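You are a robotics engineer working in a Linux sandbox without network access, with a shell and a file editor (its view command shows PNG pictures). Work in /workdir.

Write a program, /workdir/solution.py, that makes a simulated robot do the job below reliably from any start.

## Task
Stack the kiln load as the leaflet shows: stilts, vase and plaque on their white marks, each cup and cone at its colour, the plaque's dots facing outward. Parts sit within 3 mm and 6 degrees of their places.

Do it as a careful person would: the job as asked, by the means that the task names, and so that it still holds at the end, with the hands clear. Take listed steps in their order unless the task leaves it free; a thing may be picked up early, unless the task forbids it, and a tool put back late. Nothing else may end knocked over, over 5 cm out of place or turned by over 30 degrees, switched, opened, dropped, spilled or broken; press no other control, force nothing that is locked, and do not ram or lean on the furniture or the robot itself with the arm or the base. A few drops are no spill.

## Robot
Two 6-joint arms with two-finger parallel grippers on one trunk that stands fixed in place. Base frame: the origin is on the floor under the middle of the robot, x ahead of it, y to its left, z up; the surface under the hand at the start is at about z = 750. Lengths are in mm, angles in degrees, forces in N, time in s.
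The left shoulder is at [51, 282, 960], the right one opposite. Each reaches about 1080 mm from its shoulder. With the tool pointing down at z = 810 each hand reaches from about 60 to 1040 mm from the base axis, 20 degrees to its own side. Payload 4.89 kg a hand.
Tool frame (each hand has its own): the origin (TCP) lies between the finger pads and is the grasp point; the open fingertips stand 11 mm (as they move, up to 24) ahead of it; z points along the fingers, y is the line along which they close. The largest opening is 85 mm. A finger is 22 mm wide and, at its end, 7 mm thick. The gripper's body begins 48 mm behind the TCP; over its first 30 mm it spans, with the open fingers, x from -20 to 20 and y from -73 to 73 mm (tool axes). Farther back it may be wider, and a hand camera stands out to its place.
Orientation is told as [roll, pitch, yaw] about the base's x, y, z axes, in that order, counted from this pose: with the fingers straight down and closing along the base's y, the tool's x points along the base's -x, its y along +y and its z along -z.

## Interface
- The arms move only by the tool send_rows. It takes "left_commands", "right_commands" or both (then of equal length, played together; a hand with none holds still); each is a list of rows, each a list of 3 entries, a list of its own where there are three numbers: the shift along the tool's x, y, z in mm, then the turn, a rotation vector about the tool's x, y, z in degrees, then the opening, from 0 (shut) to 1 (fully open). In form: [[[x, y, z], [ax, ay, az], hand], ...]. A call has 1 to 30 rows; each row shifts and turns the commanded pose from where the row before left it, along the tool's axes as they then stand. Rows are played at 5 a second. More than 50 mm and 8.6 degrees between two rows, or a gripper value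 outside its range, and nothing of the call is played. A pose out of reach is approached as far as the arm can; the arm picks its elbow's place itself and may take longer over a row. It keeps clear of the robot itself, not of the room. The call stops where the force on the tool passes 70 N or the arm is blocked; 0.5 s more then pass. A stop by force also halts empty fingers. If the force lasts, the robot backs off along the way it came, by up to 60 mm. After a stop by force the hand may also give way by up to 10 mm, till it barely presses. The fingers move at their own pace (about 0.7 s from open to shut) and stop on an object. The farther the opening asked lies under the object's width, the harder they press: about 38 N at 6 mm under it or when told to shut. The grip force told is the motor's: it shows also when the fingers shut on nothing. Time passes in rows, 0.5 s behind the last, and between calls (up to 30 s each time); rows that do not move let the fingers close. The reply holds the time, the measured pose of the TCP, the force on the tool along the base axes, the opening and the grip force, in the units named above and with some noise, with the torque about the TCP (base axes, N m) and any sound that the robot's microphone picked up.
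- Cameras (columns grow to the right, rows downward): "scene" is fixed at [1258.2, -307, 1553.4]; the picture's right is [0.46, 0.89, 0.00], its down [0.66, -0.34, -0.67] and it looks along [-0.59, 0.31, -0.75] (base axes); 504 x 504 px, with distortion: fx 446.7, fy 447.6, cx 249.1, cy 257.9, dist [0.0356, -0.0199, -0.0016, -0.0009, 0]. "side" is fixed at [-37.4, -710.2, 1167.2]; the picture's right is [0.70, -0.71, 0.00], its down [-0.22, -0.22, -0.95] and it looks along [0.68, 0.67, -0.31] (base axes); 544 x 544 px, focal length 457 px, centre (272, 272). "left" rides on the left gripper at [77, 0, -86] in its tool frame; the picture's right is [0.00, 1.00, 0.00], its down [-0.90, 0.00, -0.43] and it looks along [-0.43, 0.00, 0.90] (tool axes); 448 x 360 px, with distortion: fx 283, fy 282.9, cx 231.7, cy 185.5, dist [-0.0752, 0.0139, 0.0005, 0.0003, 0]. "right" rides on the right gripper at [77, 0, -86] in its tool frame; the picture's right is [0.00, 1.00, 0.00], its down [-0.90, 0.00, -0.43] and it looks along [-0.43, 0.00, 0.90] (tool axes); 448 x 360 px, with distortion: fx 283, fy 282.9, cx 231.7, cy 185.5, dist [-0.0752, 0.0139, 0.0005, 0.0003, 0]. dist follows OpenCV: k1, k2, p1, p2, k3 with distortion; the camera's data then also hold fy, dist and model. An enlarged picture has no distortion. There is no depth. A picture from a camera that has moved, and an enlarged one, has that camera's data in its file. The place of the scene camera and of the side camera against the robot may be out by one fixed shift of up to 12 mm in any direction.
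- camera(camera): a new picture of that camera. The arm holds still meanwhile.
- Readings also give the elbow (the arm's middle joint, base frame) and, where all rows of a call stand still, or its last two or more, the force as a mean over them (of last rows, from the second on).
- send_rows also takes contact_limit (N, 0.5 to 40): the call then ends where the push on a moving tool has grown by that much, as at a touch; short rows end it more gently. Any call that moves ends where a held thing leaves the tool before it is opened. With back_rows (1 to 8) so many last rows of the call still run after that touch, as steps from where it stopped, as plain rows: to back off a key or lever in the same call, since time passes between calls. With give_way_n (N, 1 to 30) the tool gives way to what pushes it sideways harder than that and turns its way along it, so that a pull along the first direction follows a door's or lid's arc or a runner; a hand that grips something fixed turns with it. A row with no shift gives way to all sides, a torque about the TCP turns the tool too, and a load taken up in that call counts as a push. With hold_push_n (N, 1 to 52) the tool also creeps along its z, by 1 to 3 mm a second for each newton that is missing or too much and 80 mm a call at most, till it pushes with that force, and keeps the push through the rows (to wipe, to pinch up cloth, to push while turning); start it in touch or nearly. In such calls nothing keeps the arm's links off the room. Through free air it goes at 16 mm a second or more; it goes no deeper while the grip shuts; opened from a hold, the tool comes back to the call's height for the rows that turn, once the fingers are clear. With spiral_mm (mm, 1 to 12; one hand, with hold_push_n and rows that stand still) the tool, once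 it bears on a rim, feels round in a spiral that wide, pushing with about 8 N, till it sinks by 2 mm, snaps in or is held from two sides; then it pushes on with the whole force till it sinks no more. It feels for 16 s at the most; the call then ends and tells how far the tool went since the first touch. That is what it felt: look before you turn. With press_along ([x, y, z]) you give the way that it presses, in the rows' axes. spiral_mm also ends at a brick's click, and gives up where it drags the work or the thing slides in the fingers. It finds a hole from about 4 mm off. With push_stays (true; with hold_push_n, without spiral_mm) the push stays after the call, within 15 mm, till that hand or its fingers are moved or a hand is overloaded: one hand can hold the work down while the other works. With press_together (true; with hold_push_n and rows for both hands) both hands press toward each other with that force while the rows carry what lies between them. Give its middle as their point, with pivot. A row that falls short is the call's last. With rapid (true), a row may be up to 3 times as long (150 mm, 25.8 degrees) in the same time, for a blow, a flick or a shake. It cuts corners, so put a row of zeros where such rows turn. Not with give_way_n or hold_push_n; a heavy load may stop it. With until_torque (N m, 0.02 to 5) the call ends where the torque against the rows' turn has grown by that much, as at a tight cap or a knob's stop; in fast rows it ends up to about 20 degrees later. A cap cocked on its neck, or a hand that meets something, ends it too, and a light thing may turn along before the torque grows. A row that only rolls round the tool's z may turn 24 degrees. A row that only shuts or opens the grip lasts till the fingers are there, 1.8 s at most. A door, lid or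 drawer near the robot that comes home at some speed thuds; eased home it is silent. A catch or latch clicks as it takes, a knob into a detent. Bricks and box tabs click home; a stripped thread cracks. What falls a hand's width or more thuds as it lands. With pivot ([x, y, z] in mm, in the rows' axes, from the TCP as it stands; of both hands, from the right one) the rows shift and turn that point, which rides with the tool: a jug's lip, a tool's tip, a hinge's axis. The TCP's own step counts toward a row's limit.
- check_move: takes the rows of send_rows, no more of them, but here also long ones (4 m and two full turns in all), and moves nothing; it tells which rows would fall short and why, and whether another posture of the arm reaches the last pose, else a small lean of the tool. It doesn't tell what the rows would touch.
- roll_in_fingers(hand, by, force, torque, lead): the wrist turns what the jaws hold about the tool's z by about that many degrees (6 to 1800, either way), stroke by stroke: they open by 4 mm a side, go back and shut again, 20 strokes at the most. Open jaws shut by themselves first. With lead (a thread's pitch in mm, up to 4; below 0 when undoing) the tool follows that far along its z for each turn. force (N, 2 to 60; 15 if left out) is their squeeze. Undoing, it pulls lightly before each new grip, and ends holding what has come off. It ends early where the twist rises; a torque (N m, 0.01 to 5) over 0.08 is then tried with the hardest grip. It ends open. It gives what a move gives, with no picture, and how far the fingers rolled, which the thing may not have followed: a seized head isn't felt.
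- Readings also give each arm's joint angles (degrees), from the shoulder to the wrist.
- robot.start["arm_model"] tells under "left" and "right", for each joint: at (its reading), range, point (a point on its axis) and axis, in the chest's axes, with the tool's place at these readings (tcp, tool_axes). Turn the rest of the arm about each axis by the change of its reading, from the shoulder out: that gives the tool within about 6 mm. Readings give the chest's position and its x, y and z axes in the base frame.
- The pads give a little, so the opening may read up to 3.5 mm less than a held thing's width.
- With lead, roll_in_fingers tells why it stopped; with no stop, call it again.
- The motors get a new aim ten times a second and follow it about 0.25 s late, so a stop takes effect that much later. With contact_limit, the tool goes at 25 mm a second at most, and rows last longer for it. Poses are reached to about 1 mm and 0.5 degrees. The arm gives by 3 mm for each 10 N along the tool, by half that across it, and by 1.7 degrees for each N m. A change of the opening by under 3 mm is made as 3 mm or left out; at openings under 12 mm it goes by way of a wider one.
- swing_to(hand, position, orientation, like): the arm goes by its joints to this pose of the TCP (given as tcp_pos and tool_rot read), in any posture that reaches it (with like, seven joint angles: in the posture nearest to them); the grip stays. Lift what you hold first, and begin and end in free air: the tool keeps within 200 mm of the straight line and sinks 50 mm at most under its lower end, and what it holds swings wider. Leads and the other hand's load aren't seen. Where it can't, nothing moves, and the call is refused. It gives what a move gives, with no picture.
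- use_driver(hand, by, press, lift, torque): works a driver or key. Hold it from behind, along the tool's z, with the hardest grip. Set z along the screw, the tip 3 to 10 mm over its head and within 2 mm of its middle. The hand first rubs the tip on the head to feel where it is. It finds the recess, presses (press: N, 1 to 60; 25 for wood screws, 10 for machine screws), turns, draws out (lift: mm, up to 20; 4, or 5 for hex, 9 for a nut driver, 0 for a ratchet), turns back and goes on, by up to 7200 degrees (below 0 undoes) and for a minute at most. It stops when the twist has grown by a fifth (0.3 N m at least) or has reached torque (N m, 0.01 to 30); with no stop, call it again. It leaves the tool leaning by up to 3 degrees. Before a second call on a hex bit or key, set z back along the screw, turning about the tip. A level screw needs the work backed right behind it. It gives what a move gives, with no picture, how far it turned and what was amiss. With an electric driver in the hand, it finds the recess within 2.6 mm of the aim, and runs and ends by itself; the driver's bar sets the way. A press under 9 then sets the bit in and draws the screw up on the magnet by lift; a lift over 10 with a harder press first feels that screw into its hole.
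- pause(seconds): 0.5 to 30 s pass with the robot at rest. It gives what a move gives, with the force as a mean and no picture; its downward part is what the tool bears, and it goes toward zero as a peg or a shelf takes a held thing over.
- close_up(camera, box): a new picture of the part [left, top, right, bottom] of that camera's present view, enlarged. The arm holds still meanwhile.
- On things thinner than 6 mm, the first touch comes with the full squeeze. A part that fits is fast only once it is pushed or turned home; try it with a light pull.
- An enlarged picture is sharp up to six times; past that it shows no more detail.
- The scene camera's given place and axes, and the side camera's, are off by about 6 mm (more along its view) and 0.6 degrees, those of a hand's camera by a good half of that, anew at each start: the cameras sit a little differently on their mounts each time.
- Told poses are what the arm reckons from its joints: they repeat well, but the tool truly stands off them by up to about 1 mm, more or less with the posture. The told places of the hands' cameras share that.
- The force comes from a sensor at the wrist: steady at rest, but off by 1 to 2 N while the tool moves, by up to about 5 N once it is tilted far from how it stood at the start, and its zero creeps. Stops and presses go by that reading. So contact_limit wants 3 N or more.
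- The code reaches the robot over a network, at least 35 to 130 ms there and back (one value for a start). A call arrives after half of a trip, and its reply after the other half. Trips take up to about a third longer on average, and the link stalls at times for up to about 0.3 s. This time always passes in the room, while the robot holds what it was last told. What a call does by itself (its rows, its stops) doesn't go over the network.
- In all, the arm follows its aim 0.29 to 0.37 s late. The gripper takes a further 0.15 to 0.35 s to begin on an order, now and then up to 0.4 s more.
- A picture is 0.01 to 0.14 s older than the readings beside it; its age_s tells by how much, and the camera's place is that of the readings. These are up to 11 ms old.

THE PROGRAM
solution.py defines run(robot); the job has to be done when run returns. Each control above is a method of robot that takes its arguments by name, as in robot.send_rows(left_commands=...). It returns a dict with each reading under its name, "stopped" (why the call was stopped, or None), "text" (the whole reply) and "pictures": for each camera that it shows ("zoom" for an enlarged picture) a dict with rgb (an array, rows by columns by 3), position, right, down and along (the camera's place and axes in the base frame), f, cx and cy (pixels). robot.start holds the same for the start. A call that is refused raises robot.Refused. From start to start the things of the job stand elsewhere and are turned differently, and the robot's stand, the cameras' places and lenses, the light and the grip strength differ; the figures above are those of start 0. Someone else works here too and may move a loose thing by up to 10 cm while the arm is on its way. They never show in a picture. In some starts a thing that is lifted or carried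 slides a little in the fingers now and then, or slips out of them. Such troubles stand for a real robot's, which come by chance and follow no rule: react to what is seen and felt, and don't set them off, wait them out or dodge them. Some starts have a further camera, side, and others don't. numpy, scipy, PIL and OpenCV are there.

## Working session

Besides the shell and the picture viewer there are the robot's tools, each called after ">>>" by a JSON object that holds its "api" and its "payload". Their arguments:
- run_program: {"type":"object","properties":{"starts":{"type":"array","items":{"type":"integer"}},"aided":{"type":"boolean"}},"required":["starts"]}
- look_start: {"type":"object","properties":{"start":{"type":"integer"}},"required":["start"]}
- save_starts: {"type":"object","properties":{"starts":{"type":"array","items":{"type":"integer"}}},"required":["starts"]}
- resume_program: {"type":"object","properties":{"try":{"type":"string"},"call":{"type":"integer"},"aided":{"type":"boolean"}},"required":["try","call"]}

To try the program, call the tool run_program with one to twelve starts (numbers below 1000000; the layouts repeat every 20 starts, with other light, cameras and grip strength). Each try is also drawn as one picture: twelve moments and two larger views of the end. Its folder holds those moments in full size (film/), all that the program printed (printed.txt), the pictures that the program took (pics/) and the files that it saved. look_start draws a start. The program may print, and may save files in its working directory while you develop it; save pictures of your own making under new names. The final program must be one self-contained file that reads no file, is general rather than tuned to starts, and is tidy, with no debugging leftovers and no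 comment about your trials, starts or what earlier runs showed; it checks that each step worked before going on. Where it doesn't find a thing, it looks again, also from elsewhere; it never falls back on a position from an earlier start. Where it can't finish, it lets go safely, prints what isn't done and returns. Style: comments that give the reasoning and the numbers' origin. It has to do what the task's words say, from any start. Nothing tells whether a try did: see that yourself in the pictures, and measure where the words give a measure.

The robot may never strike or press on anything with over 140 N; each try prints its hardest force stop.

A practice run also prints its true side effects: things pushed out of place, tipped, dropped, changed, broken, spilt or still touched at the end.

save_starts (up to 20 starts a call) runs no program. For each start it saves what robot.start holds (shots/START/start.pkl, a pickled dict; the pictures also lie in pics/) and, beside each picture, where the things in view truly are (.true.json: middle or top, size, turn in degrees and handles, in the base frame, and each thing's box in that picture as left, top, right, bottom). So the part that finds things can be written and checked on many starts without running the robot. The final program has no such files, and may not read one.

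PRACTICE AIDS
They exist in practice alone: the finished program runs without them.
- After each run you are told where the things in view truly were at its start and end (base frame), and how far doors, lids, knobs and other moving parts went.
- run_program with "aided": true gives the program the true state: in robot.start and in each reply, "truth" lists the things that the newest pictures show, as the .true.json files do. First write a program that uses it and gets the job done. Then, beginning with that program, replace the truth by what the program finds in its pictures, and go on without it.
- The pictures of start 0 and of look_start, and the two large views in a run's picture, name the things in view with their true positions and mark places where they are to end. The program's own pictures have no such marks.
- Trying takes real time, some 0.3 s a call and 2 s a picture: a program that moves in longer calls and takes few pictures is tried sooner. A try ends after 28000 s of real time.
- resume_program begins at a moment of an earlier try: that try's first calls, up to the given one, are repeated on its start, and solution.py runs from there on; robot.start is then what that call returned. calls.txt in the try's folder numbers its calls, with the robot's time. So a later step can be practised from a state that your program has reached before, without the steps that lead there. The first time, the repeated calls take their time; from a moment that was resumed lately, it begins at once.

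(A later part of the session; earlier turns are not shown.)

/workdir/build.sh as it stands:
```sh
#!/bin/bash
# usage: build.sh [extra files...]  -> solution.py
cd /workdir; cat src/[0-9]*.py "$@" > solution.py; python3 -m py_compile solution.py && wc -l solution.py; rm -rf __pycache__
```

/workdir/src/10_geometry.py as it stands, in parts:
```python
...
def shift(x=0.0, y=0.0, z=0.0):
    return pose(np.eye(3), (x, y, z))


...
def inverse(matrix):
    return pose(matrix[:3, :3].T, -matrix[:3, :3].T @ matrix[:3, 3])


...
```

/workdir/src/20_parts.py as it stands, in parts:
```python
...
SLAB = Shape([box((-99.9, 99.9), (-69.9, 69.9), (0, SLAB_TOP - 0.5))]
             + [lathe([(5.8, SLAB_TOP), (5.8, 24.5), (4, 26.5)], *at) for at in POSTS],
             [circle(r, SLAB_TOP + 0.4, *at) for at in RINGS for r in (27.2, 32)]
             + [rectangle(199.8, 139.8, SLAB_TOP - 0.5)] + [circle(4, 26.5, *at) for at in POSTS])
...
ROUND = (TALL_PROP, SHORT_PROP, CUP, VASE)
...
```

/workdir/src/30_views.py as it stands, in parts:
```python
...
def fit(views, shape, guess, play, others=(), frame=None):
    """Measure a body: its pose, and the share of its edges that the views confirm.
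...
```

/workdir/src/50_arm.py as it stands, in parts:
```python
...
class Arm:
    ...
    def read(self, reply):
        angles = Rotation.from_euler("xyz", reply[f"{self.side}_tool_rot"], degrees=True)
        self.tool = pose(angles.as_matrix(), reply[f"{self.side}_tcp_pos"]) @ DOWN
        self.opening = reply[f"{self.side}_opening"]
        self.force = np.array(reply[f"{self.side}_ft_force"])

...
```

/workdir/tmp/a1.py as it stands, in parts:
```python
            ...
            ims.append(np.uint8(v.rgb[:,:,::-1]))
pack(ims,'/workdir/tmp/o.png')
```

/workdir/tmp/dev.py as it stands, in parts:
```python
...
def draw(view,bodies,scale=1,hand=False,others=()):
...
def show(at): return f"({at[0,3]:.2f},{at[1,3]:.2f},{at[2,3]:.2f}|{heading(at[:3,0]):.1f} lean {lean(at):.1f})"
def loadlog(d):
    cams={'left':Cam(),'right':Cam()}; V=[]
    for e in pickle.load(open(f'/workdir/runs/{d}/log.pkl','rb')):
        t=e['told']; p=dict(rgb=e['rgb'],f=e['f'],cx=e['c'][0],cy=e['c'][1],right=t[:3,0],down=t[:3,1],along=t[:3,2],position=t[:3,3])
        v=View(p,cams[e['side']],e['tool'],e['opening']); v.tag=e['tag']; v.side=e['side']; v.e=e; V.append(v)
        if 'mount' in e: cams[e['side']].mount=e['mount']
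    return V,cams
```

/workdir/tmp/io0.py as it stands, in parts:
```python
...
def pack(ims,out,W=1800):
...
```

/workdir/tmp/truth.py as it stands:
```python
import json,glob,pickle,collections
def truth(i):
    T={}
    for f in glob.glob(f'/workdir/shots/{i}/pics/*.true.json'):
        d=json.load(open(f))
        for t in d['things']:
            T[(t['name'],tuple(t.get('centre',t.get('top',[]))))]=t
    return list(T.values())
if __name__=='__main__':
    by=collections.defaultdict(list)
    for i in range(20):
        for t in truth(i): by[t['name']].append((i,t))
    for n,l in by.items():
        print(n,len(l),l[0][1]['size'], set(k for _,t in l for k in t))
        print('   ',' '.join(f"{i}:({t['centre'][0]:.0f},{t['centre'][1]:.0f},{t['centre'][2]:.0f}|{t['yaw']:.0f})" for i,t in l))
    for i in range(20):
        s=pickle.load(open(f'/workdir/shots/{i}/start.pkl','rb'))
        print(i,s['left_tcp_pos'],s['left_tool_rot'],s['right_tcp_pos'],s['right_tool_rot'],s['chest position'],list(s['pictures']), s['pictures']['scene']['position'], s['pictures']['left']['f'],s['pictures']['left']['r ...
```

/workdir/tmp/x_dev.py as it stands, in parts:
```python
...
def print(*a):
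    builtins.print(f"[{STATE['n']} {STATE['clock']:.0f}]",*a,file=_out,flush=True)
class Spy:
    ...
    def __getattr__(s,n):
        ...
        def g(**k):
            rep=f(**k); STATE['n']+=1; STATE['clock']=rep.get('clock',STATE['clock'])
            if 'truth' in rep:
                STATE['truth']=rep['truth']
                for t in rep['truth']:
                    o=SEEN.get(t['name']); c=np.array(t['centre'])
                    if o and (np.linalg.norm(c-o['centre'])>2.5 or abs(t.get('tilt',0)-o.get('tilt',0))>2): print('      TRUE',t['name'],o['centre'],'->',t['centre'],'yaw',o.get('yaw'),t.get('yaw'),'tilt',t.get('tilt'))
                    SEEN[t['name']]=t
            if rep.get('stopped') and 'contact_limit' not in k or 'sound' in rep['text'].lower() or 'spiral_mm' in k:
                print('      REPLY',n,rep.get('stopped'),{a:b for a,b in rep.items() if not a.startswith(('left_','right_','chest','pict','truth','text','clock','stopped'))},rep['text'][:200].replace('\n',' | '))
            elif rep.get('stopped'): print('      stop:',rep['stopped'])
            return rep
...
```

```bash
cd /workdir && python3 - <<'E'
def sub(f,a,b,n=1):
    s=open(f).read(); assert a in s,(f,a); open(f,'w').write(s.replace(a,b,n))
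s=open('tmp/x_dev.py').read()
a=s.index("                for t in rep['truth']:"); b=s.index("            if rep.get('stopped') and")
s=s[:a]+'''                for t in rep['truth']:
                    old=SEEN.setdefault(t['name'],[]); c=np.array(t['centre'])
                    if not any(np.linalg.norm(c-o['centre'])<2.5 and abs(t.get('tilt',0)-o.get('tilt',0))<2 for o in old):
                        if STATE['n']>30: print('      TRUE',t['name'],t['centre'],'yaw',t.get('yaw'),'tilt',t.get('tilt'))
                        old.append(t)
'''+s[b:]
s=s.replace("            elif rep.get('stopped'): print('      stop:',rep['stopped'])","            elif rep.get('stopped') and 'as much as was asked' not in rep['stopped']: print('      stop:',rep['stopped'])")
open('tmp/x_dev.py','w').write(s)
E
./build.sh tmp/x_dev.py
```

```text
1277 solution.py
```

>>> {"api": "run_program", "payload": {"starts": [0,1,2,3], "aided": true}}

```text
start 0: the program ran to its end; ended at 562 s after 291 calls; force stops 0; side effects: none; picture: runs/011_start0/film.png
truly, at the start (base frame, mm): tall kiln prop middle [533.0, 204.0, 801.0], turned -91.0 degrees; tall kiln prop middle [499.0, -78.0, 801.0], turned -7.0 degrees; tall kiln prop middle [574.0, 331.0, 801.0], turned 33.0 degrees; short kiln prop middle [841.0, 11.0, 793.0], turned 65.0 degrees; short kiln prop middle [518.0, -183.0, 793.0], turned -19.0 degrees; short kiln prop middle [480.0, -22.0, 793.0], turned 107.0 degrees; kiln stilt middle [543.0, 67.0, 759.0], turned 21.0 degrees; unfired pink cup middle [592.0, 403.0, 773.0], turned 108.0 degrees; kiln stilt middle [645.0, 233.0, 759.0], turned 106.0 degrees; unfired blue cup middle [759.0, 401.0, 773.0], turned -38.0 degrees; kiln shelf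 middle [810.0, 231.0, 776.0], turned -96.0 degrees; kiln cover middle [828.0, -263.0, 776.0], turned -87.0 degrees; unfired green vase middle [486.0, -255.0, 776.0], turned -177.0 degrees; cone plaque middle [652.0, -164.0, 758.0], turned -121.0 degrees; yellow witness cone middle [542.0, -332.0, 777.0], turned -129.0 degrees; pink witness cone middle [685.0, -273.0, 781.0], turned -88.0 degrees
truly, at the end (base frame, mm): tall kiln prop middle [650.0, 81.0, 820.0], turned -105.0 degrees; tall kiln prop middle [752.0, 0.0, 820.0], turned 23.0 degrees; tall kiln prop middle [651.0, -80.0, 820.0], turned 48.0 degrees; short kiln prop middle [753.0, 0.0, 907.0], turned 55.0 degrees; short kiln prop middle [651.0, -80.0, 907.0], turned -14.0 degrees; short kiln prop middle [651.0, 80.0, 907.0], turned 157.0 degrees; kiln stilt middle [700.0, 43.0, 779.0], turned 30.0 degrees; unfired pink cup middle [700.0, 43.0, 811.0], turned 62.0 degrees; kiln stilt middle [700.0, -43.0, 779.0], turned 150.0 degrees; unfired blue cup middle [700.0, -43.0, 811.0], turned -68.0 degrees; kiln shelf middle [701.0, 0.0, 859.0], turned -90.0 degrees; kiln cover middle [701.0, -1.0, 938.0], turned -90.0 degrees; unfired green vase middle [733.0, 70.0, 890.0], turned -162.0 degrees; cone plaque middle [655.0, 4.0, 872.0], turned -92.0 degrees; yellow witness cone middle [656.0, 35.0, 897.0], turned -92.0 degrees; pink witness cone middle [651.0, 3.0, 897.0], turned 147.0 degrees
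placed 17

start 1: the program ran to its end; ended at 634 s after 318 calls; force stops 0; side effects: none; picture: runs/011_start1/film.png
truly, at the start (base frame, mm): tall kiln prop middle [548.0, 297.0, 801.0], turned -35.0 degrees; tall kiln prop middle [524.0, 409.0, 801.0], turned -30.0 degrees; tall kiln prop middle [333.0, 435.0, 801.0], turned -167.0 degrees; short kiln prop middle [470.0, -332.0, 793.0], turned -2.0 degrees; short kiln prop middle [458.0, -97.0, 793.0], turned 42.0 degrees; short kiln prop middle [426.0, 63.0, 793.0], turned -54.0 degrees; kiln stilt middle [669.0, 258.0, 759.0], turned -140.0 degrees; unfired pink cup middle [437.0, 460.0, 773.0], turned 15.0 degrees; kiln stilt middle [491.0, 213.0, 759.0], turned 68.0 degrees; unfired blue cup middle [740.0, 540.0, 773.0], turned -11.0 degrees; kiln shelf middle [773.0, 329.0, 776.0], turned -88.0 degrees; kiln cover middle [740.0, -141.0, 776.0], turned -86.0 degrees; unfired green vase middle [650.0, -370.0, 776.0], turned 71.0 degrees; cone plaque middle [523.0, -73.0, 758.0], turned -71.0 degrees; yellow witness cone middle [726.0, -346.0, 777.0], turned 170.0 degrees; pink witness cone middle [600.0, -166.0, 781.0], turned -74.0 degrees
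truly, at the end (base frame, mm): tall kiln prop middle [703.0, 100.0, 820.0], turned -35.0 degrees; tall kiln prop middle [601.0, 180.0, 820.0], turned -61.0 degrees; tall kiln prop middle [601.0, 20.0, 820.0], turned 163.0 degrees; short kiln prop middle [601.0, 20.0, 907.0], turned 46.0 degrees; short kiln prop middle [602.0, 180.0, 907.0], turned 61.0 degrees; short kiln prop middle [704.0, 100.0, 907.0], turned -47.0 degrees; kiln stilt middle [650.0, 143.0, 779.0], turned -90.0 degrees; unfired pink cup middle [650.0, 143.0, 811.0], turned -15.0 degrees; kiln stilt middle [651.0, 57.0, 779.0], turned 30.0 degrees; unfired blue cup middle [651.0, 57.0, 811.0], turned -40.0 degrees; kiln shelf middle [651.0, 101.0, 859.0], turned -90.0 degrees; kiln cover middle [652.0, 100.0, 938.0], turned -90.0 degrees; unfired green vase middle [681.0, 168.0, 890.0], turned 102.0 degrees; cone plaque middle [609.0, 97.0, 872.0], turned -90.0 degrees; yellow witness cone middle [610.0, 127.0, 897.0], turned -90.0 degrees; pink witness cone middle [610.0, 97.0, 897.0], turned -91.0 degrees
placed 17

start 2: the program ran to its end; ended at 615 s after 293 calls; force stops 0; side effects: none; picture: runs/011_start2/film.png
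truly, at the start (base frame, mm): tall kiln prop middle [569.0, 116.0, 801.0], turned 17.0 degrees; tall kiln prop middle [515.0, -98.0, 801.0], turned -136.0 degrees; tall kiln prop middle [569.0, 171.0, 801.0], turned -147.0 degrees; short kiln prop middle [593.0, -370.0, 793.0], turned 161.0 degrees; short kiln prop middle [536.0, -252.0, 793.0], turned 126.0 degrees; short kiln prop middle [863.0, -406.0, 793.0], turned 68.0 degrees; kiln stilt middle [661.0, 198.0, 759.0], turned -53.0 degrees; unfired pink cup middle [465.0, 290.0, 773.0], turned 157.0 degrees; kiln stilt middle [631.0, 327.0, 759.0], turned -76.0 degrees; unfired blue cup middle [639.0, 411.0, 773.0], turned -180.0 degrees; kiln shelf middle [829.0, 275.0, 776.0], turned -95.0 degrees; kiln cover middle [816.0, -236.0, 776.0], turned -89.0 degrees; unfired green vase middle [497.0, -334.0, 776.0], turned -64.0 degrees; cone plaque middle [650.0, -173.0, 758.0], turned -90.0 degrees; yellow witness cone middle [736.0, -413.0, 777.0], turned -133.0 degrees; pink witness cone middle [584.0, -315.0, 777.0], turned -118.0 degrees
truly, at the end (base frame, mm): tall kiln prop middle [752.0, 0.0, 820.0], turned 78.0 degrees; tall kiln prop middle [650.0, -80.0, 820.0], turned -135.0 degrees; tall kiln prop middle [651.0, 81.0, 820.0], turned -163.0 degrees; short kiln prop middle [650.0, 80.0, 907.0], turned -133.0 degrees; short kiln prop middle [752.0, -1.0, 907.0], turned 159.0 degrees; short kiln prop middle [650.0, -81.0, 907.0], turned 87.0 degrees; kiln stilt middle [700.0, 43.0, 779.0], turned -90.0 degrees; unfired pink cup middle [701.0, 43.0, 811.0], turned 141.0 degrees; kiln stilt middle [700.0, -43.0, 779.0], turned -90.0 degrees; unfired blue cup middle [700.0, -42.0, 811.0], turned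 150.0 degrees; kiln shelf middle [701.0, 0.0, 859.0], turned -90.0 degrees; kiln cover middle [699.0, -1.0, 938.0], turned -90.0 degrees; unfired green vase middle [732.0, 69.0, 890.0], turned -33.0 degrees; cone plaque middle [653.0, 13.0, 872.0], turned -87.0 degrees; yellow witness cone middle [652.0, 43.0, 897.0], turned -87.0 degrees; pink witness cone middle [650.0, 15.0, 897.0], turned 33.0 degrees
placed 17

start 3: the program ran to its end; ended at 606 s after 288 calls; force stops 0; side effects: none; picture: runs/011_start3/film.png
truly, at the start (base frame, mm): tall kiln prop middle [594.0, -125.0, 801.0], turned -42.0 degrees; tall kiln prop middle [907.0, 90.0, 801.0], turned 47.0 degrees; tall kiln prop middle [674.0, 160.0, 801.0], turned -119.0 degrees; short kiln prop middle [653.0, -2.0, 793.0], turned -146.0 degrees; short kiln prop middle [972.0, -409.0, 793.0], turned -64.0 degrees; short kiln prop middle [792.0, -449.0, 793.0], turned 134.0 degrees; kiln stilt middle [754.0, 163.0, 759.0], turned 92.0 degrees; unfired pink cup middle [536.0, 262.0, 773.0], turned -18.0 degrees; kiln stilt middle [772.0, 236.0, 759.0], turned 10.0 degrees; unfired blue cup middle [704.0, 310.0, 773.0], turned -168.0 degrees; kiln shelf middle [914.0, 255.0, 776.0], turned -76.0 degrees; kiln cover middle [918.0, -235.0, 776.0], turned -86.0 degrees; unfired green vase middle [527.0, -274.0, 776.0], turned 9.0 degrees; cone plaque middle [765.0, -190.0, 758.0], turned 75.0 degrees; yellow witness cone middle [656.0, -413.0, 777.0], turned -130.0 degrees; pink witness cone middle [694.0, -139.0, 777.0], turned -9.0 degrees
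truly, at the end (base frame, mm): tall kiln prop middle [750.0, -79.0, 820.0], turned -42.0 degrees; tall kiln prop middle [852.0, 0.0, 820.0], turned 47.0 degrees; tall kiln prop middle [751.0, 81.0, 820.0], turned -117.0 degrees; short kiln prop middle [853.0, 0.0, 907.0], turned -154.0 degrees; short kiln prop middle [750.0, -80.0, 907.0], turned -31.0 degrees; short kiln prop middle [751.0, 81.0, 907.0], turned -147.0 degrees; kiln stilt middle [800.0, 43.0, 779.0], turned 30.0 degrees; unfired pink cup middle [801.0, 43.0, 811.0], turned -37.0 degrees; kiln stilt middle [800.0, -43.0, 779.0], turned 30.0 degrees; unfired blue cup middle [800.0, -43.0, 811.0], turned 162.0 degrees; kiln shelf middle [800.0, 1.0, 859.0], turned -91.0 degrees; kiln cover middle [801.0, 0.0, 938.0], turned -90.0 degrees; unfired green vase middle [828.0, 65.0, 890.0], turned 39.0 degrees; cone plaque middle [760.0, -1.0, 872.0], turned -87.0 degrees; yellow witness cone middle [759.0, 30.0, 897.0], turned -87.0 degrees; pink witness cone middle [757.0, 2.0, 897.0], turned 33.0 degrees
placed 17
```

```bash
cd /workdir && sed -n '/\] shelf/,$p' runs/011_start2/log.txt | cut -c1-170; grep -h TROUBLE runs/011_*/log.txt
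```

```text
[147 275] shelf
[147 275]    plan left cost 0.4 lean 0
[150 284]    measured shelf q=0.86 moved [-1.7  0.4  0.   0.   0.  -0.1]
[153 290]    gripped opening 22.8 force [ 0.2 -0.8  0.1]
[154 296]       TRUE kiln shelf [701.0, 0.0, 893.0] yaw -90.0 tilt 0
[155 296]    in hand q=0.93 open 22.8 change [-0.1  0.4 -0.6  0.1 -0.1  0. ]
[156 297]       TRUE kiln shelf [701.0, 0.0, 881.0] yaw -90.0 tilt 0
[157 302]       TRUE kiln shelf [700.0, 0.0, 860.0] yaw -90.0 tilt 0
[157 302]    down touched True high 1.9 force [ 0.  -0.1 -1.4] off [0.7 0.2]
[160 305]    measured shelf q=0.63 moved [-1.4  0.4  0.   0.   0.   0.2]
[160 305] vase
[160 305]    plan right cost 0.2 lean 0
[163 313]    measured vase q=0.82 moved [1.1 1.1 0.  0.  0.  0. ]
[166 321]    gripped opening 40.8 force [0.2 0.7 0.5]
[167 325]       TRUE unfired green vase [732.0, 71.0, 907.0] yaw -34.0 tilt 0
[168 325]    in hand q=0.74 open 40.8 change [-0.2  0.3 -0.3  0.1 -0.3 -0. ]
[169 325]    base q=0.59 moved [1.5 0.  0.  0.  0.  0.3]
[170 327]       TRUE unfired green vase [732.0, 68.0, 895.0] yaw -33.0 tilt 0
[171 329]       TRUE unfired green vase [732.0, 68.0, 890.0] yaw -33.0 tilt 1
[171 329]    down touched True high 2.1 force [-0.5  0.1  1.2] off [ 0.3 -0.2]
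[174 332]    measured vase q=0.59 moved [ 0.6 -0.2  0.   0.   0.   0. ]
[174 332] plaque
[174 332]    plan right cost 2.7 lean 0
[176 337]    measured plaque q=0.68 moved [ 0.5 -0.7  0.   0.   0.   0. ]
[177 337]    plaque [np.float64(0.66), np.float64(0.8)]
[177 337]    plan right cost 1.6 lean 0
[179 338]    measured plaque q=0.79 moved [-0.  -0.1  0.   0.   0.  -0. ]
[180 338]    plaque [np.float64(0.79), np.float64(0.66)]
[183 345]    gripped opening 30.0 force [ 0.4  0.3 -0.7]
[184 348]       TRUE cone plaque [653.0, 2.0, 888.0] yaw -89.0 tilt 0
[185 348]    in hand q=0.88 open 30.0 change [ 1.1  0.3 -0.3  0.   0.2 -0.2]
[186 348]    base q=0.55 moved [ 0.2  0.8  0.   0.   0.  -0.9]
[187 350]       TRUE cone plaque [654.0, 3.0, 876.0] yaw -90.0 tilt 0
[188 352]       TRUE cone plaque [655.0, 3.0, 872.0] yaw -90.0 tilt 0
[188 352]    down touched True high 2.0 force [-0.1  0.6  0.1] off [0.3 0. ]
[191 355]    measured plaque q=0.63 moved [-2.2 -1.3  0.   0.   0.   0. ]
[193 360] dots ['yellow', 'pink', 'green']
[193 360] yellow cone
[193 360]    plan right cost 0.2 lean 0
[195 365]    measured yellow cone q=0.88 moved [ 0.9 -0.6  0.   0.   0.  -7.2]
[195 365]    plan right cost 0.1 lean 0
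[197 367]    measured yellow cone q=0.93 moved [0.  0.1 0.  0.  0.  1. ]
[200 374]    gripped opening 14.4 force [-0.4  0.2  0.2]
[201 378]       TRUE yellow witness cone [654.0, 34.0, 923.0] yaw -92.0 tilt 0
[202 378]    in hand q=0.91 open 14.4 change [ 1.4  0.4 -1.5  1.2 -0.7  0.3]
[203 378]    base q=0.68 moved [1.5 1.5 0.  0.  0.  0.5]
[204 380]       TRUE yellow witness cone [656.0, 33.0, 910.0] yaw -91.0 tilt 1
[205 383]       TRUE yellow witness cone [656.0, 33.0, 897.0] yaw -91.0 tilt 1
[205 383]    down touched True high 3.4 force [0.1 0.4 1. ] off [-0.3 -0.5]
[206 401]       REPLY send_rows None {"right joints allow a turn about the tool's z of": [170.0, -170.0], 'the right tool went since the first touch': [-0.1, 0.9, -0.1]} 
[206 401]    spiral high 3.1 force [-1.5 -1.8  9.3] off [-0.6  0.6]
[209 404]    measured yellow cone q=0.84 moved [ 0.5 -2.5  0.   0.   0.  -1. ]
[209 404] pink cone
[209 404]    plan right cost 10.4 lean 10
[211 410]    measured pink cone q=0.93 moved [-0.6 -1.3  0.   0.   0.  -0.3]
[214 415]    gripped opening 14.4 force [ 0.2 -0.1 -0.9]
[215 422]       TRUE pink witness cone [650.0, 6.0, 922.0] yaw 29.0 tilt 0
[217 423]    in hand q=0.45 open 14.0 change [ 2.7 -0.3 -8.7  0.2  3.8  2.2]
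[218 423]    base q=0.54 moved [-0.   0.8  0.   0.   0.  -0. ]
[219 426]       TRUE pink witness cone [650.0, 11.0, 907.0] yaw 31.0 tilt 4
[220 427]    down touched True high 19.2 force [0.  0.4 1.7] off [ 0.4 -0.5]
[221 437]       TRUE cone plaque [656.0, 7.0, 872.0] yaw -90.0 tilt 0
[221 437]       TRUE yellow witness cone [656.0, 38.0, 897.0] yaw -90.0 tilt 0
[221 437]       TRUE pink witness cone [653.0, 8.0, 897.0] yaw 32.0 tilt 3
[221 437]       REPLY send_rows stopped in row 3 (right hand): it sank and bears again, or is held from two sides; the commanded pose is now the measured one {"right join
[221 437]    spiral high 9.5 force [-0.3  0.5  2.6] off [ 2.5 -3.5]
[222 438]       TRUE pink witness cone [653.0, 10.0, 897.0] yaw 30.0 tilt 0
[224 440]    measured pink cone q=0.83 moved [-4.9  0.9  0.   0.   0.  -4. ]
[224 440] green cone
[224 440]    plan right cost 6.1 lean 10
[226 446]    measured green cone q=0.89 moved [ 0.7 -0.8  0.   0.   0.   3.7]
[229 453]    gripped opening 14.0 force [0.3 0.  0. ]
[231 459]    in hand q=0.63 open 14.0 change [  5.1  -0.4 -11.    0.5   0.4   2.9]
[232 459]    base q=0.42 moved [-1.   0.8  0.   0.   0.   1.2]
[233 461]       TRUE cone plaque [653.0, 11.0, 872.0] yaw -88.0 tilt 0
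[233 461]       TRUE yellow witness cone [652.0, 41.0, 897.0] yaw -88.0 tilt 0
[233 461]       TRUE pink witness cone [650.0, 13.0, 897.0] yaw 32.0 tilt 0
[234 463]    down touched True high 11.2 force [0.5 0.7 1.8] off [0.5 0.1]
[235 480]       REPLY send_rows None {"right joints allow a turn about the tool's z of": [240.0, -100.0], 'the right tool went since the first touch': [-0.5, 0.5, 0.0]} c
[235 480]    spiral high 11.1 force [-1.  -2.6  8.7] off [-0.   0.6]
[238 484]    measured green cone q=0.52 moved [ 4.1 -2.5  0.   0.   0.  -4.6]
[238 484] short prop
[238 484]    plan left cost 0.5 lean 0
[241 495]    measured short prop q=0.87 moved [2.4 0.9 0.  0.  0.  0. ]
[244 502]    gripped opening 27.6 force [-0.1 -0.3  0.5]
[245 506]       TRUE short kiln prop [752.0, 1.0, 933.0] yaw 156.0 tilt 0
[246 506]    in hand q=0.84 open 27.6 change [-0.   0.  -0.4 -0.   0.4 -0.1]
[247 506]    base q=0.66 moved [ 2.  -0.4  0.   0.   0.  -0.1]
[248 508]       TRUE short kiln prop [752.0, 0.0, 920.0] yaw 156.0 tilt 0
[249 511]       TRUE short kiln prop [752.0, 0.0, 907.0] yaw 156.0 tilt 0
[249 511]    down touched True high 2.0 force [0.5 0.1 0.9] off [-0.1  0.2]
[252 514]    measured short prop q=0.66 moved [ 0.9 -0.2  0.   0.   0.   0. ]
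[252 514] short prop
[252 514]    plan right cost 0.5 lean 0
[255 523]    measured short prop q=0.84 moved [0.7 0.5 0.  0.  0.  0. ]
[258 530]    gripped opening 28.0 force [0.8 0.5 0.7]
[259 535]       TRUE short kiln prop [651.0, 82.0, 932.0] yaw -139.0 tilt 0
[260 535]    in hand q=0.86 open 28.0 change [-0.1  0.3 -0.3  0.   0.1  0. ]
[261 535]    base q=0.61 moved [1.2 0.9 0.  0.  0.  0.2]
[262 537]       TRUE short kiln prop [651.0, 81.0, 919.0] yaw -139.0 tilt 0
[263 540]       TRUE short kiln prop [651.0, 81.0, 907.0] yaw -139.0 tilt 0
[263 540]    down touched True high 2.1 force [-0.2  0.8  0.2] off [0.7 0.6]
[266 543]    measured short prop q=0.72 moved [1.8 0.7 0.  0.  0.  0. ]
[266 543] short prop
[266 543]    plan right cost 3.1 lean 10
[268 548]    measured short prop q=0.82 moved [0.8 0.3 0.  0.  0.  0. ]
[271 556]    gripped opening 28.0 force [-0.3  0.1  0.2]
[272 560]       TRUE short kiln prop [651.0, -78.0, 932.0] yaw 84.0 tilt 0
[273 560]    in hand q=0.81 open 28.0 change [-0.1  0.3  0.1  0.2  0.4 -0. ]
[274 560]    base q=0.62 moved [ 1.8 -0.1  0.   0.   0.   0.1]
[275 562]       TRUE short kiln prop [651.0, -81.0, 921.0] yaw 84.0 tilt 1
[276 565]       TRUE short kiln prop [651.0, -80.0, 907.0] yaw 84.0 tilt 0
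[276 565]    down touched True high 1.5 force [-0.3  0.5  0.5] off [0.2 0.5]
[279 568]    measured short prop q=0.73 moved [0.7 0.4 0.  0.  0.  0. ]
[279 568] cover
[279 568]    plan right cost 0.4 lean 0
[281 572]    measured cover q=0.79 moved [-0.5  1.1  0.   0.   0.   0.3]
[284 578]    gripped opening 22.8 force [-0.3  0.6  0.2]
[285 583]       TRUE kiln cover [701.0, 1.0, 970.0] yaw -90.0 tilt 0
[286 583]    in hand q=0.83 open 22.8 change [ 0.6  0.4 -0.6  0.2 -0.  -0. ]
[287 584]       TRUE kiln cover [701.0, 2.0, 958.0] yaw -90.0 tilt 0
[288 588]       TRUE kiln cover [701.0, 1.0, 939.0] yaw -90.0 tilt 0
[288 588]    down touched True high 3.3 force [-0.4 -0.5 -1.9] off [ 0.4 -0.1]
[289 606]       TRUE kiln cover [699.0, -1.0, 939.0] yaw -90.0 tilt 0
[289 606]       REPLY send_rows None {"right joints allow a turn about the tool's z of": [150.0, -190.0], 'the right tool went since the first touch': [-2.4, -2.5, -0.2]}
[289 606]    spiral high 2.8 force [1.9 0.3 3.7] off [-1.9 -2.8]
[292 611]    measured cover q=0.54 moved [ 0.7 -1.8  0.   0.   0.  -0.5]
[293 615] cpu 29.131558547
[98 188] TROUBLE the blue cup is not where it was
```

```bash
cd /workdir && cat > tmp/v.py <<'E'
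# usage: v.py run n1 n2 ... : draws the last fit of each logged view
from dev import *
V,c=loadlog(sys.argv[1]); ims=[]
sc=float(__import__('os').environ.get('S',1.3))
for n in map(int,sys.argv[2:]):
    v=[v for v in V if v.e['n']==n][0]
    fs=v.e['fits']; b=[];o=[]
    if fs:
        f=max(fs,key=lambda f:f['q']) if len({f['shape'] for f in fs})==1 else fs[-1]
        b=[(globals()[f['shape']],f['at'])]; o=[(globals()[s],a) for s,a in f['others'] if s]
        print(n,v.tag,f['shape'],show(f['at']),round(f['q'],2),'tool',v.tool[:3,3])
    im=draw(v,b,sc,others=o); cv2.putText(im,str(n),(5,20),0,0.7,(0,0,255),2); ims.append(im)
pack(ims,'/workdir/tmp/o.png')
E
cd tmp; python3 v.py 011_start2 202 217 231 186 203 218
```

```text
202 look_in_hand CONE (649.75,33.45,897.98|149.4 lean 1.3) 0.91 tool [649.17  36.14 934.08]
217 look_in_hand CONE (650.71,-2.11,904.14|-92.7 lean 3.5) 0.45 tool [652.88   1.79 934.5 ]
231 look_in_hand CONE (650.24,-32.95,907.61|146.4 lean 0.1) 0.63 tool [652.23 -28.35 937.41]
186 put SHELF (700.43,1.27,854.12|-90.6 lean 0.0) 0.55 tool [652.52   1.71 907.85]
203 put PLAQUE (654.65,2.41,862.52|-90.0 lean 0.0) 0.68 tool [649.18  36.13 933.98]
218 put PLAQUE (653.92,3.98,862.52|-90.6 lean 0.0) 0.54 tool [652.88   1.79 934.5 ]
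```

View /workdir/tmp/o.png

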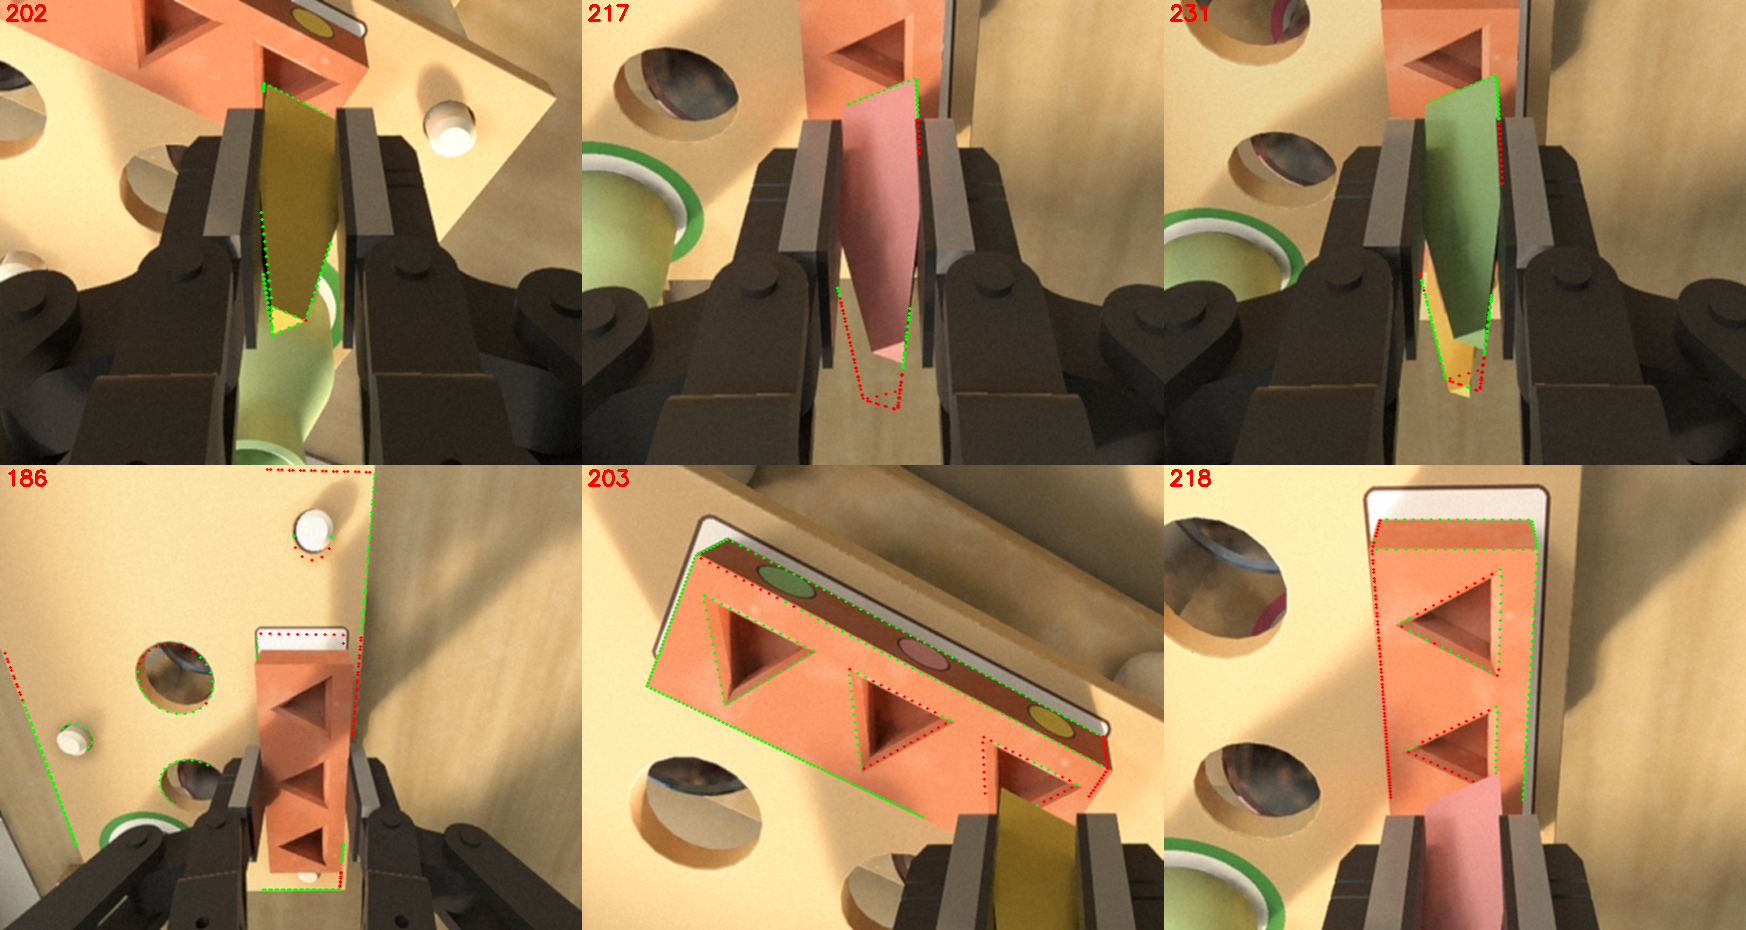

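```bash
cd /workdir && for s in 0 1 3; do echo == $s; grep -A3 -B3 TROUBLE runs/011_start$s/log.txt| cut -c1-150; awk '/\] (stilt|.* cup|tall prop|shelf|vase|plaque|.* cone|short prop|cover)$/{n=$3" "$4} /in hand/{printf "%-12s %s\n",n,$0} /base q/{if(n~/vase|plaque/)print} /down touched|spiral high/{if(n~/cone|vase|plaque|shelf|cover/)print}' runs/011_start$s/log.txt | sed 's/  */ /g' | cut -c1-110; done
```

```text
== 0
stilt [62 131] in hand q=0.85 open 48.1 change [ 0.3 -0.7 -0.7 -0.1 -0.1 0.3]
stilt [77 152] in hand q=0.87 open 47.6 change [-0.1 -0.6 -0.6 0.4 -0. 0.2]
pink cup [90 175] in hand q=0.59 open 48.9 change [ 0.1 -0.7 -1.5 0.1 -0.9 0. ]
blue cup [103 197] in hand q=0.65 open 49.7 change [ 0.4 -0.6 -1.4 0. 0.1 0.1]
tall prop [116 219] in hand q=0.80 open 28.1 change [ 0.2 -0.3 -0.7 0.4 0.2 0. ]
tall prop [129 240] in hand q=0.82 open 28.1 change [ 0.2 -0.6 -0.9 -0.5 0.3 0. ]
tall prop [142 264] in hand q=0.78 open 27.6 change [-0.2 -1.1 -0.6 -0.3 0.3 0.1]
shelf [155 284] in hand q=0.92 open 22.9 change [-0.3 -0.8 -1.5 -0.1 -0.1 0. ]
[157 290] down touched True high 2.4 force [-1. -0.3 -2.8] off [0.4 0.3]
vase [168 313] in hand q=0.69 open 40.8 change [ 0.2 0.7 -0.2 0.2 0.1 -0. ]
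[169 313] base q=0.49 moved [-2.1 0.4 0. 0. 0. 0.4]
[171 316] down touched True high 2.6 force [-0.4 -0.7 0.5] off [ 0.5 -0.1]
plaque [185 334] in hand q=0.85 open 29.9 change [ 1.1 0.8 0. -0. 0.2 0.1]
[186 334] base q=0.52 moved [-2.4 1.3 -0. 0. 0. -1. ]
[188 337] down touched True high 2.0 force [ 0.5 -1. 0.2] off [-0. 0.]
yellow cone [200 359] in hand q=0.94 open 14.0 change [ 0.2 0.8 -0.8 0.2 -0.8 1.2]
[203 363] down touched True high 10.3 force [-0.7 -0.4 0.4] off [ 0.3 -0.2]
[204 366] spiral high 2.8 force [-0.1 -0.7 0.7] off [ 0.8 -0.5]
pink cone [214 386] in hand q=0.96 open 14.0 change [ 1.3 0.9 -0.9 0.4 -0.6 -0.7]
[217 390] down touched True high 3.4 force [ 0.5 -1.2 0.7] off [ 0.3 -0.2]
[218 408] spiral high 3.2 force [-2.2 -0.2 7.6] off [0.3 0.3]
green cone [229 431] in hand q=0.93 open 14.0 change [ 1.4 0.7 -1. 0.2 -1.5 2.3]
[232 434] down touched True high 13.1 force [ 0.1 -0.8 2.1] off [0.4 0.4]
[233 438] spiral high 3.1 force [-0.4 -0.3 2.3] off [ 0.7 -1.6]
short prop [243 454] in hand q=0.69 open 27.6 change [-1.2 0.7 1.5 0.3 2.3 0. ]
short prop [256 477] in hand q=0.82 open 27.6 change [ 0.9 0.8 0.1 0.3 0.2 -0. ]
short prop [270 504] in hand q=0.81 open 27.6 change [ 0.2 -0.8 -0.7 -0. 0.2 -0. ]
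cover [284 531] in hand q=0.93 open 22.9 change [ 0.3 0.4 -0.3 -0.2 0. 0.1]
[286 536] down touched True high 3.5 force [-0.4 0.5 -1.9] off [0.3 0.4]
[287 554] spiral high 3.8 force [-1.4 1.9 2. ] off [ 1.1 -1.4]
== 1
[96 184]    plan left cost 3.2 lean 10
[97 188]       TRUE unfired blue cup [711.0, 494.0, 773.0] yaw -11.0 tilt 0
[98 188]    measured blue cup q=0.04 moved [0.7 4.3 0.  0.  0.  0. ]
[98 188] TROUBLE the blue cup is not where it was
[123 222] found tall prop 0.91 at [333. 433. 750.] lean 0
[123 222] found vase 0.90 at [ 650. -370.  750.] lean 0
[123 222] found short prop 0.89 at [458. -98. 750.] lean 0
stilt [60 118] in hand q=0.85 open 48.1 change [-0.3 -0.4 0.2 0. -0. 0.7]
stilt [77 155] in hand q=0.85 open 47.6 change [-0.5 -0.4 0.5 0. -0. 0. ]
pink cup [90 177] in hand q=0.62 open 48.4 change [ 0.2 -0.2 -0.4 -0.2 -0.9 0. ]
blue cup [131 254] in hand q=0.65 open 48.4 change [ 0.1 -0.4 -0.5 0.1 -0.8 0.1]
tall prop [144 275] in hand q=0.78 open 27.6 change [-0.1 -0.6 0.1 -0.1 0.4 0. ]
tall prop [157 298] in hand q=0.76 open 28.1 change [-0.2 -0.4 -0. -0.3 0.4 0. ]
tall prop [170 321] in hand q=0.75 open 28.1 change [-0.7 -0.5 0.2 -0.6 0.4 0. ]
shelf [183 342] in hand q=0.91 open 22.9 change [-0. -0.4 -0.4 0.1 0.1 -0.2]
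[185 347] down touched True high 2.1 force [ 0. -0.2 -1.5] off [ 0.9 -0.4]
vase [196 371] in hand q=0.74 open 40.3 change [ 0.3 0.8 -0.2 0.2 -0.2 0.1]
[197 371] base q=0.54 moved [0.2 0.1 0. 0. 0. 0.1]
[199 374] down touched True high 2.6 force [-0.4 -0.2 1.8] off [ 0.4 -0.5]
plaque [214 399] in hand q=0.88 open 29.9 change [-0.2 -0.4 -0.1 0.1 0.2 -0.1]
[215 399] base q=0.53 moved [3.2 1.8 0. 0. 0. 0.5]
[217 402] down touched True high 2.9 force [ 0.6 -0.3 1.7] off [0.1 0.1]
yellow cone [230 431] in hand q=0.95 open 14.0 change [ 1.4 0.9 -2.5 0.3 -2. 0.2]
[233 436] down touched True high 5.1 force [-1.1 -0.1 1.3] off [ 0.4 -0.1]
[234 453] spiral high 5.1 force [-3. 0.3 7.3] off [1. 0.3]
pink cone [245 478] in hand q=0.95 open 14.0 change [ 0.7 -0.4 -0.7 0.1 -0.6 -1.3]
[248 483] down touched True high 2.8 force [-0.2 0.1 1.1] off [ 0.1 -0.1]
green cone [258 503] in hand q=0.94 open 14.3 change [ 0.5 -0.3 -0.7 1. -0.7 2.5]
[261 508] down touched True high 2.8 force [-0.7 -0.1 1. ] off [-0.2 -0.4]
short prop [272 532] in hand q=0.83 open 27.6 change [0.3 0.8 0.1 0.1 0.2 0. ]
short prop [285 556] in hand q=0.85 open 27.6 change [ 0.1 0.7 2. 0. 0.3 -0. ]
short prop [298 580] in hand q=0.84 open 28.1 change [-0.2 1.1 -0.3 0.1 0.2 0. ]
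cover [311 602] in hand q=0.92 open 22.9 change [ 0.4 0.8 -0.4 0.1 -0.1 -0.1]
[313 607] down touched True high 3.8 force [-1.3 -0.3 -2. ] off [0.7 0.6]
[314 624] spiral high 4.8 force [-4.8 -1.5 6.9] off [ 5. -0.7]
== 3
stilt [60 118] in hand q=0.87 open 48.0 change [-0.7 0.6 1.5 0.2 -0.2 -2.7]
stilt [75 140] in hand q=0.87 open 47.6 change [-1.4 0.5 1.6 0. -0.1 -0.6]
pink cup [88 163] in hand q=0.62 open 49.2 change [-0.4 0.5 0.5 -0.2 -1. 0.1]
blue cup [101 185] in hand q=0.62 open 49.6 change [-0.7 0.5 0.8 0.1 0. 0. ]
tall prop [114 204] in hand q=0.75 open 27.6 change [-1.1 0.6 2. -0.1 0.2 0. ]
tall prop [127 225] in hand q=0.40 open 27.2 change [-0.1 0.5 8.1 0.6 0.3 0.1]
tall prop [142 268] in hand q=0.81 open 27.6 change [-0.1 -0.2 -0.6 0.2 0.3 0.1]
shelf [156 295] in hand q=0.91 open 22.8 change [-0.3 0.6 1.2 0.1 -0.2 -0. ]
[158 301] down touched True high 2.2 force [-1.2 0.7 -1.8] off [ 0.2 -0.4]
vase [168 320] in hand q=0.69 open 40.4 change [-0.7 0.5 1.1 0.2 -0.1 0. ]
[169 320] base q=0.72 moved [ 1.7 -0.4 -0. 0. 0. -0.1]
[171 323] down touched True high 2.6 force [-0.2 -0.1 0.9] off [ 0. -0.5]
plaque [183 348] in hand q=0.86 open 30.0 change [-0.6 -0.6 -0.8 -0. 0.3 -0. ]
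[184 348] base q=0.65 moved [2.1 1.2 0. 0. 0. 0.8]
[186 351] down touched True high 2.8 force [ 0.2 -0.7 1. ] off [0. 0.5]
yellow cone [198 374] in hand q=0.95 open 14.0 change [ 0.3 -0.4 -1.7 0.1 -0.8 0.1]
[201 379] down touched True high 3.4 force [ 0.1 -0.4 1.4] off [-0.2 0.1]
[202 396] spiral high 3.1 force [2.4 1.5 8.2] off [2.6 1.4]
pink cone [212 413] in hand q=0.96 open 14.0 change [-0.1 -0.6 -1.7 0. -0.7 1.9]
[215 417] down touched True high 3.3 force [-0.4 -0.1 1.3] off [ 0.1 -0.1]
[216 435] spiral high 3.1 force [ 1.2 -0.9 7. ] off [-0.3 -0.1]
green cone [226 456] in hand q=0.96 open 14.0 change [ 1. -0.6 -1.9 0.1 -0.9 1.4]
[229 460] down touched True high 3.2 force [0.1 0.4 1.2] off [ 1. -0.4]
[230 478] spiral high 3.0 force [-0.8 -1.4 9.6] off [ 0.7 -0.3]
short prop [241 503] in hand q=0.75 open 28.0 change [-2.5 0.7 2.8 -0.1 2.2 0.1]
short prop [255 531] in hand q=0.82 open 27.6 change [ 0. -0.5 -0.9 0.1 0.5 -0. ]
short prop [268 553] in hand q=0.81 open 28.0 change [-0.1 -0.6 -0.6 0.1 0.5 -0. ]
cover [281 574] in hand q=0.94 open 22.8 change [ 0.1 -0.8 -0.9 -0.1 0.1 0. ]
[283 579] down touched True high 3.7 force [-0.1 0.2 -2.7] off [0.2 0.3]
[284 596] spiral high 4.2 force [-2.9 3.1 3.5] off [ 2. -2.]
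```

```bash
cd /workdir/tmp && cat > a2.py <<'E'
from dev import *
for s in range(4):
    V,c=loadlog(f'011_start{s}')
    slab={}
    for v in V:
        for f in v.e['fits']:
            if f['shape']=='SLAB' and v.tag=='put': slab[v.side]=f['guess']
    if len(slab)<2:
        for side in c:
            if side not in slab:
                vs=[v for v in V if v.tag=='set_up' and v.side==side]
                slab[side]=fit(vs,SLAB,list(slab.values())[0],(3,3,3,0,0,1))[0]
    print('==',s,{k:show(a) for k,a in slab.items()})
    out=collections.defaultdict(list)
    for v in V:
        if v.tag not in('put','measure'): continue
        for f in v.e['fits'][-1:]:
            sh=globals()[f['shape']]; o=[(globals()[a],b) for a,b in f['others'] if a]
            z0=f['guess'][2,3]
            at,q=fit([v],sh,shift(z=1.5 if z0>800 else 0)@f['at'],(3,3,2,0,0,0 if sh in ROUND else 1.5),o)
            loc=inverse(slab[v.side])@at
            key=(f['shape'],'kiln' if np.hypot(*loc[:2,3])<110 else 'table')
            out[key].append(f"{loc[2,3]:.1f}({q:.2f})")
    for k,x in out.items(): print(k,' '.join(x))
E
python3 a2.py
```

```text
== 0 {'left': '(701.06,-0.91,750.63|-90.0 lean 0.0)', 'right': '(698.85,0.35,749.76|-90.2 lean 0.0)'}
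('STILT', 'table') 0.2(0.82) 0.1(0.87) 0.1(0.85) 0.1(0.85)
('SLAB', 'kiln') 0.3(0.92) 0.3(0.94) 0.4(0.91) 0.5(0.92) 0.5(0.91) 0.2(0.93) 0.4(0.91)
('STILT', 'kiln') 20.0(0.82) 20.1(0.81)
('CUP', 'table') 0.8(0.86) 1.2(0.81)
('CUP', 'kiln') 39.3(0.76) 39.0(0.80)
('TALL_PROP', 'table') 0.4(0.86) 0.8(0.83) 0.5(0.86)
('TALL_PROP', 'kiln') 20.6(0.88) 20.8(0.90) 20.7(0.87)
('SHELF', 'table') 22.6(0.96)
('SHELF', 'kiln') 105.5(0.95) 105.6(0.93) 105.4(0.86) 105.6(0.91) 105.4(0.88) 106.0(0.85)
('VASE', 'table') 1.1(0.86)
('VASE', 'kiln') 114.9(0.81)
('PLAQUE', 'table') 0.3(0.72) 0.3(0.90)
('PLAQUE', 'kiln') 113.8(0.81) 114.2(0.82) 114.4(0.85) 114.1(0.82)
('CONE', 'table') -0.8(0.32) 14.0(0.35) 7.3(0.40)
('CONE', 'kiln') 122.7(0.95) 122.9(0.86) 122.3(0.92)
('SHORT_PROP', 'table') 0.1(0.82) 0.5(0.80) 0.3(0.90)
('SHORT_PROP', 'kiln') 114.2(0.86) 114.3(0.85) 114.2(0.89)
('COVER', 'table') 22.4(0.95)
('COVER', 'kiln') 184.5(0.95)
== 1 {'left': '(650.41,99.15,749.74|-90.0 lean 0.0)', 'right': '(650.73,100.47,749.84|-89.9 lean 0.0)'}
('STILT', 'table') 0.2(0.84) 0.1(0.84) 0.0(0.87) -0.1(0.80)
('SLAB', 'kiln') 0.5(0.91) 0.4(0.91) 0.6(0.92) -0.0(0.91) 0.7(0.92) 0.7(0.88) 0.2(0.90)
('STILT', 'kiln') 19.9(0.75) 20.2(0.79)
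('CUP', 'table') 1.4(0.81) 1.4(0.04) 1.4(0.83)
('CUP', 'kiln') 39.4(0.78) 39.3(0.78)
('TALL_PROP', 'table') 0.8(0.82) 1.1(0.81) 0.8(0.80)
('TALL_PROP', 'kiln') 21.0(0.84) 21.2(0.85) 20.8(0.82)
('SHELF', 'table') 22.8(0.95)
('SHELF', 'kiln') 105.6(0.94) 105.6(0.94) 105.9(0.90) 105.5(0.82) 105.6(0.87) 105.3(0.78)
('VASE', 'table') 1.2(0.88)
('VASE', 'kiln') 115.2(0.89)
('PLAQUE', 'table') 0.6(0.72) 0.5(0.95)
('PLAQUE', 'kiln') 114.2(0.92) 114.5(0.81) 114.2(0.81) 114.3(0.86)
('CONE', 'table') 3.4(0.37) -2.9(0.35) 3.9(0.40)
('CONE', 'kiln') 122.9(0.93) 123.3(0.83) 123.7(0.90)
('SHORT_PROP', 'table') 0.4(0.84) 0.5(0.86) 0.4(0.89)
('SHORT_PROP', 'kiln') 114.1(0.85) 114.4(0.85) 114.6(0.84)
('COVER', 'table') 22.3(0.91)
('COVER', 'kiln') 184.5(0.91)
== 2 {'left': '(700.32,0.80,750.48|-90.2 lean 0.0)', 'right': '(699.22,0.10,750.62|-89.8 lean 0.0)'}
('STILT', 'table') -0.0(0.83) -0.2(0.82) 0.0(0.86) -0.3(0.86)
('SLAB', 'kiln') 0.2(0.93) 0.3(0.94) 0.2(0.91) 0.1(0.93) 0.4(0.92) 0.3(0.90) -0.4(0.87)
('STILT', 'kiln') 19.7(0.79) 19.8(0.79)
('CUP', 'table') 0.9(0.80) 0.9(0.83)
('CUP', 'kiln') 38.8(0.81) 38.9(0.84)
('TALL_PROP', 'table') 0.5(0.82) 0.7(0.89) 0.5(0.84)
('TALL_PROP', 'kiln') 20.6(0.84) 20.9(0.84) 20.8(0.87)
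('SHELF', 'table') 22.3(0.95)
('SHELF', 'kiln') 105.4(0.95) 105.3(0.91) 105.5(0.88) 105.3(0.91) 105.8(0.75) 105.5(0.80)
('VASE', 'table') 0.6(0.91)
('VASE', 'kiln') 114.7(0.90)
('PLAQUE', 'table') 0.1(0.70) 0.2(0.82)
('PLAQUE', 'kiln') 114.1(0.85) 113.8(0.87) 114.4(0.90) 114.2(0.92)
('CONE', 'table') 3.9(0.52) 1.0(0.92) 7.4(0.41) 6.7(0.43)
('CONE', 'kiln') 121.8(0.92) 118.2(0.83) 116.4(0.83)
('SHORT_PROP', 'table') 0.1(0.87) -0.1(0.86) 0.0(0.83)
('SHORT_PROP', 'kiln') 114.3(0.88) 114.0(0.89) 113.6(0.84)
('COVER', 'table') 22.3(0.89)
('COVER', 'kiln') 184.3(0.90)
== 3 {'left': '(799.54,0.42,748.38|-90.0 lean 0.0)', 'right': '(800.84,-0.14,750.31|-89.8 lean 0.0)'}
('STILT', 'table') 0.2(0.82) 0.2(0.85) 0.1(0.85) 0.2(0.85)
('SLAB', 'kiln') 0.3(0.85) 0.5(0.87) 0.1(0.91) 0.1(0.92) 0.3(0.88) 0.4(0.90) 0.6(0.92)
('STILT', 'kiln') 20.0(0.79) 20.1(0.80)
('CUP', 'table') 1.0(0.79) 1.3(0.82)
('CUP', 'kiln') 39.0(0.80) 39.0(0.81)
('TALL_PROP', 'table') 0.5(0.88) 0.8(0.85) 0.8(0.90)
('TALL_PROP', 'kiln') 20.2(0.87) 21.0(0.88) 21.1(0.89)
('SHELF', 'table') 22.5(0.96)
('SHELF', 'kiln') 105.7(0.91) 105.3(0.93) 105.4(0.87) 105.4(0.87) 105.8(0.85) 105.6(0.86)
('VASE', 'table') 1.1(0.88)
('VASE', 'kiln') 114.9(0.84)
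('PLAQUE', 'table') 0.6(0.91)
('PLAQUE', 'kiln') 114.3(0.89) 114.3(0.82) 114.6(0.83) 114.6(0.84)
('CONE', 'table') 1.5(0.43) 6.5(0.29) 3.3(0.30)
('CONE', 'kiln') 123.2(0.92) 122.9(0.93) 123.1(0.95)
('SHORT_PROP', 'table') 0.4(0.87) 0.8(0.87) 0.5(0.84)
('SHORT_PROP', 'kiln') 114.0(0.88) 114.9(0.86) 114.6(0.85)
('COVER', 'table') 22.7(0.94)
('COVER', 'kiln') 184.6(0.94)
```

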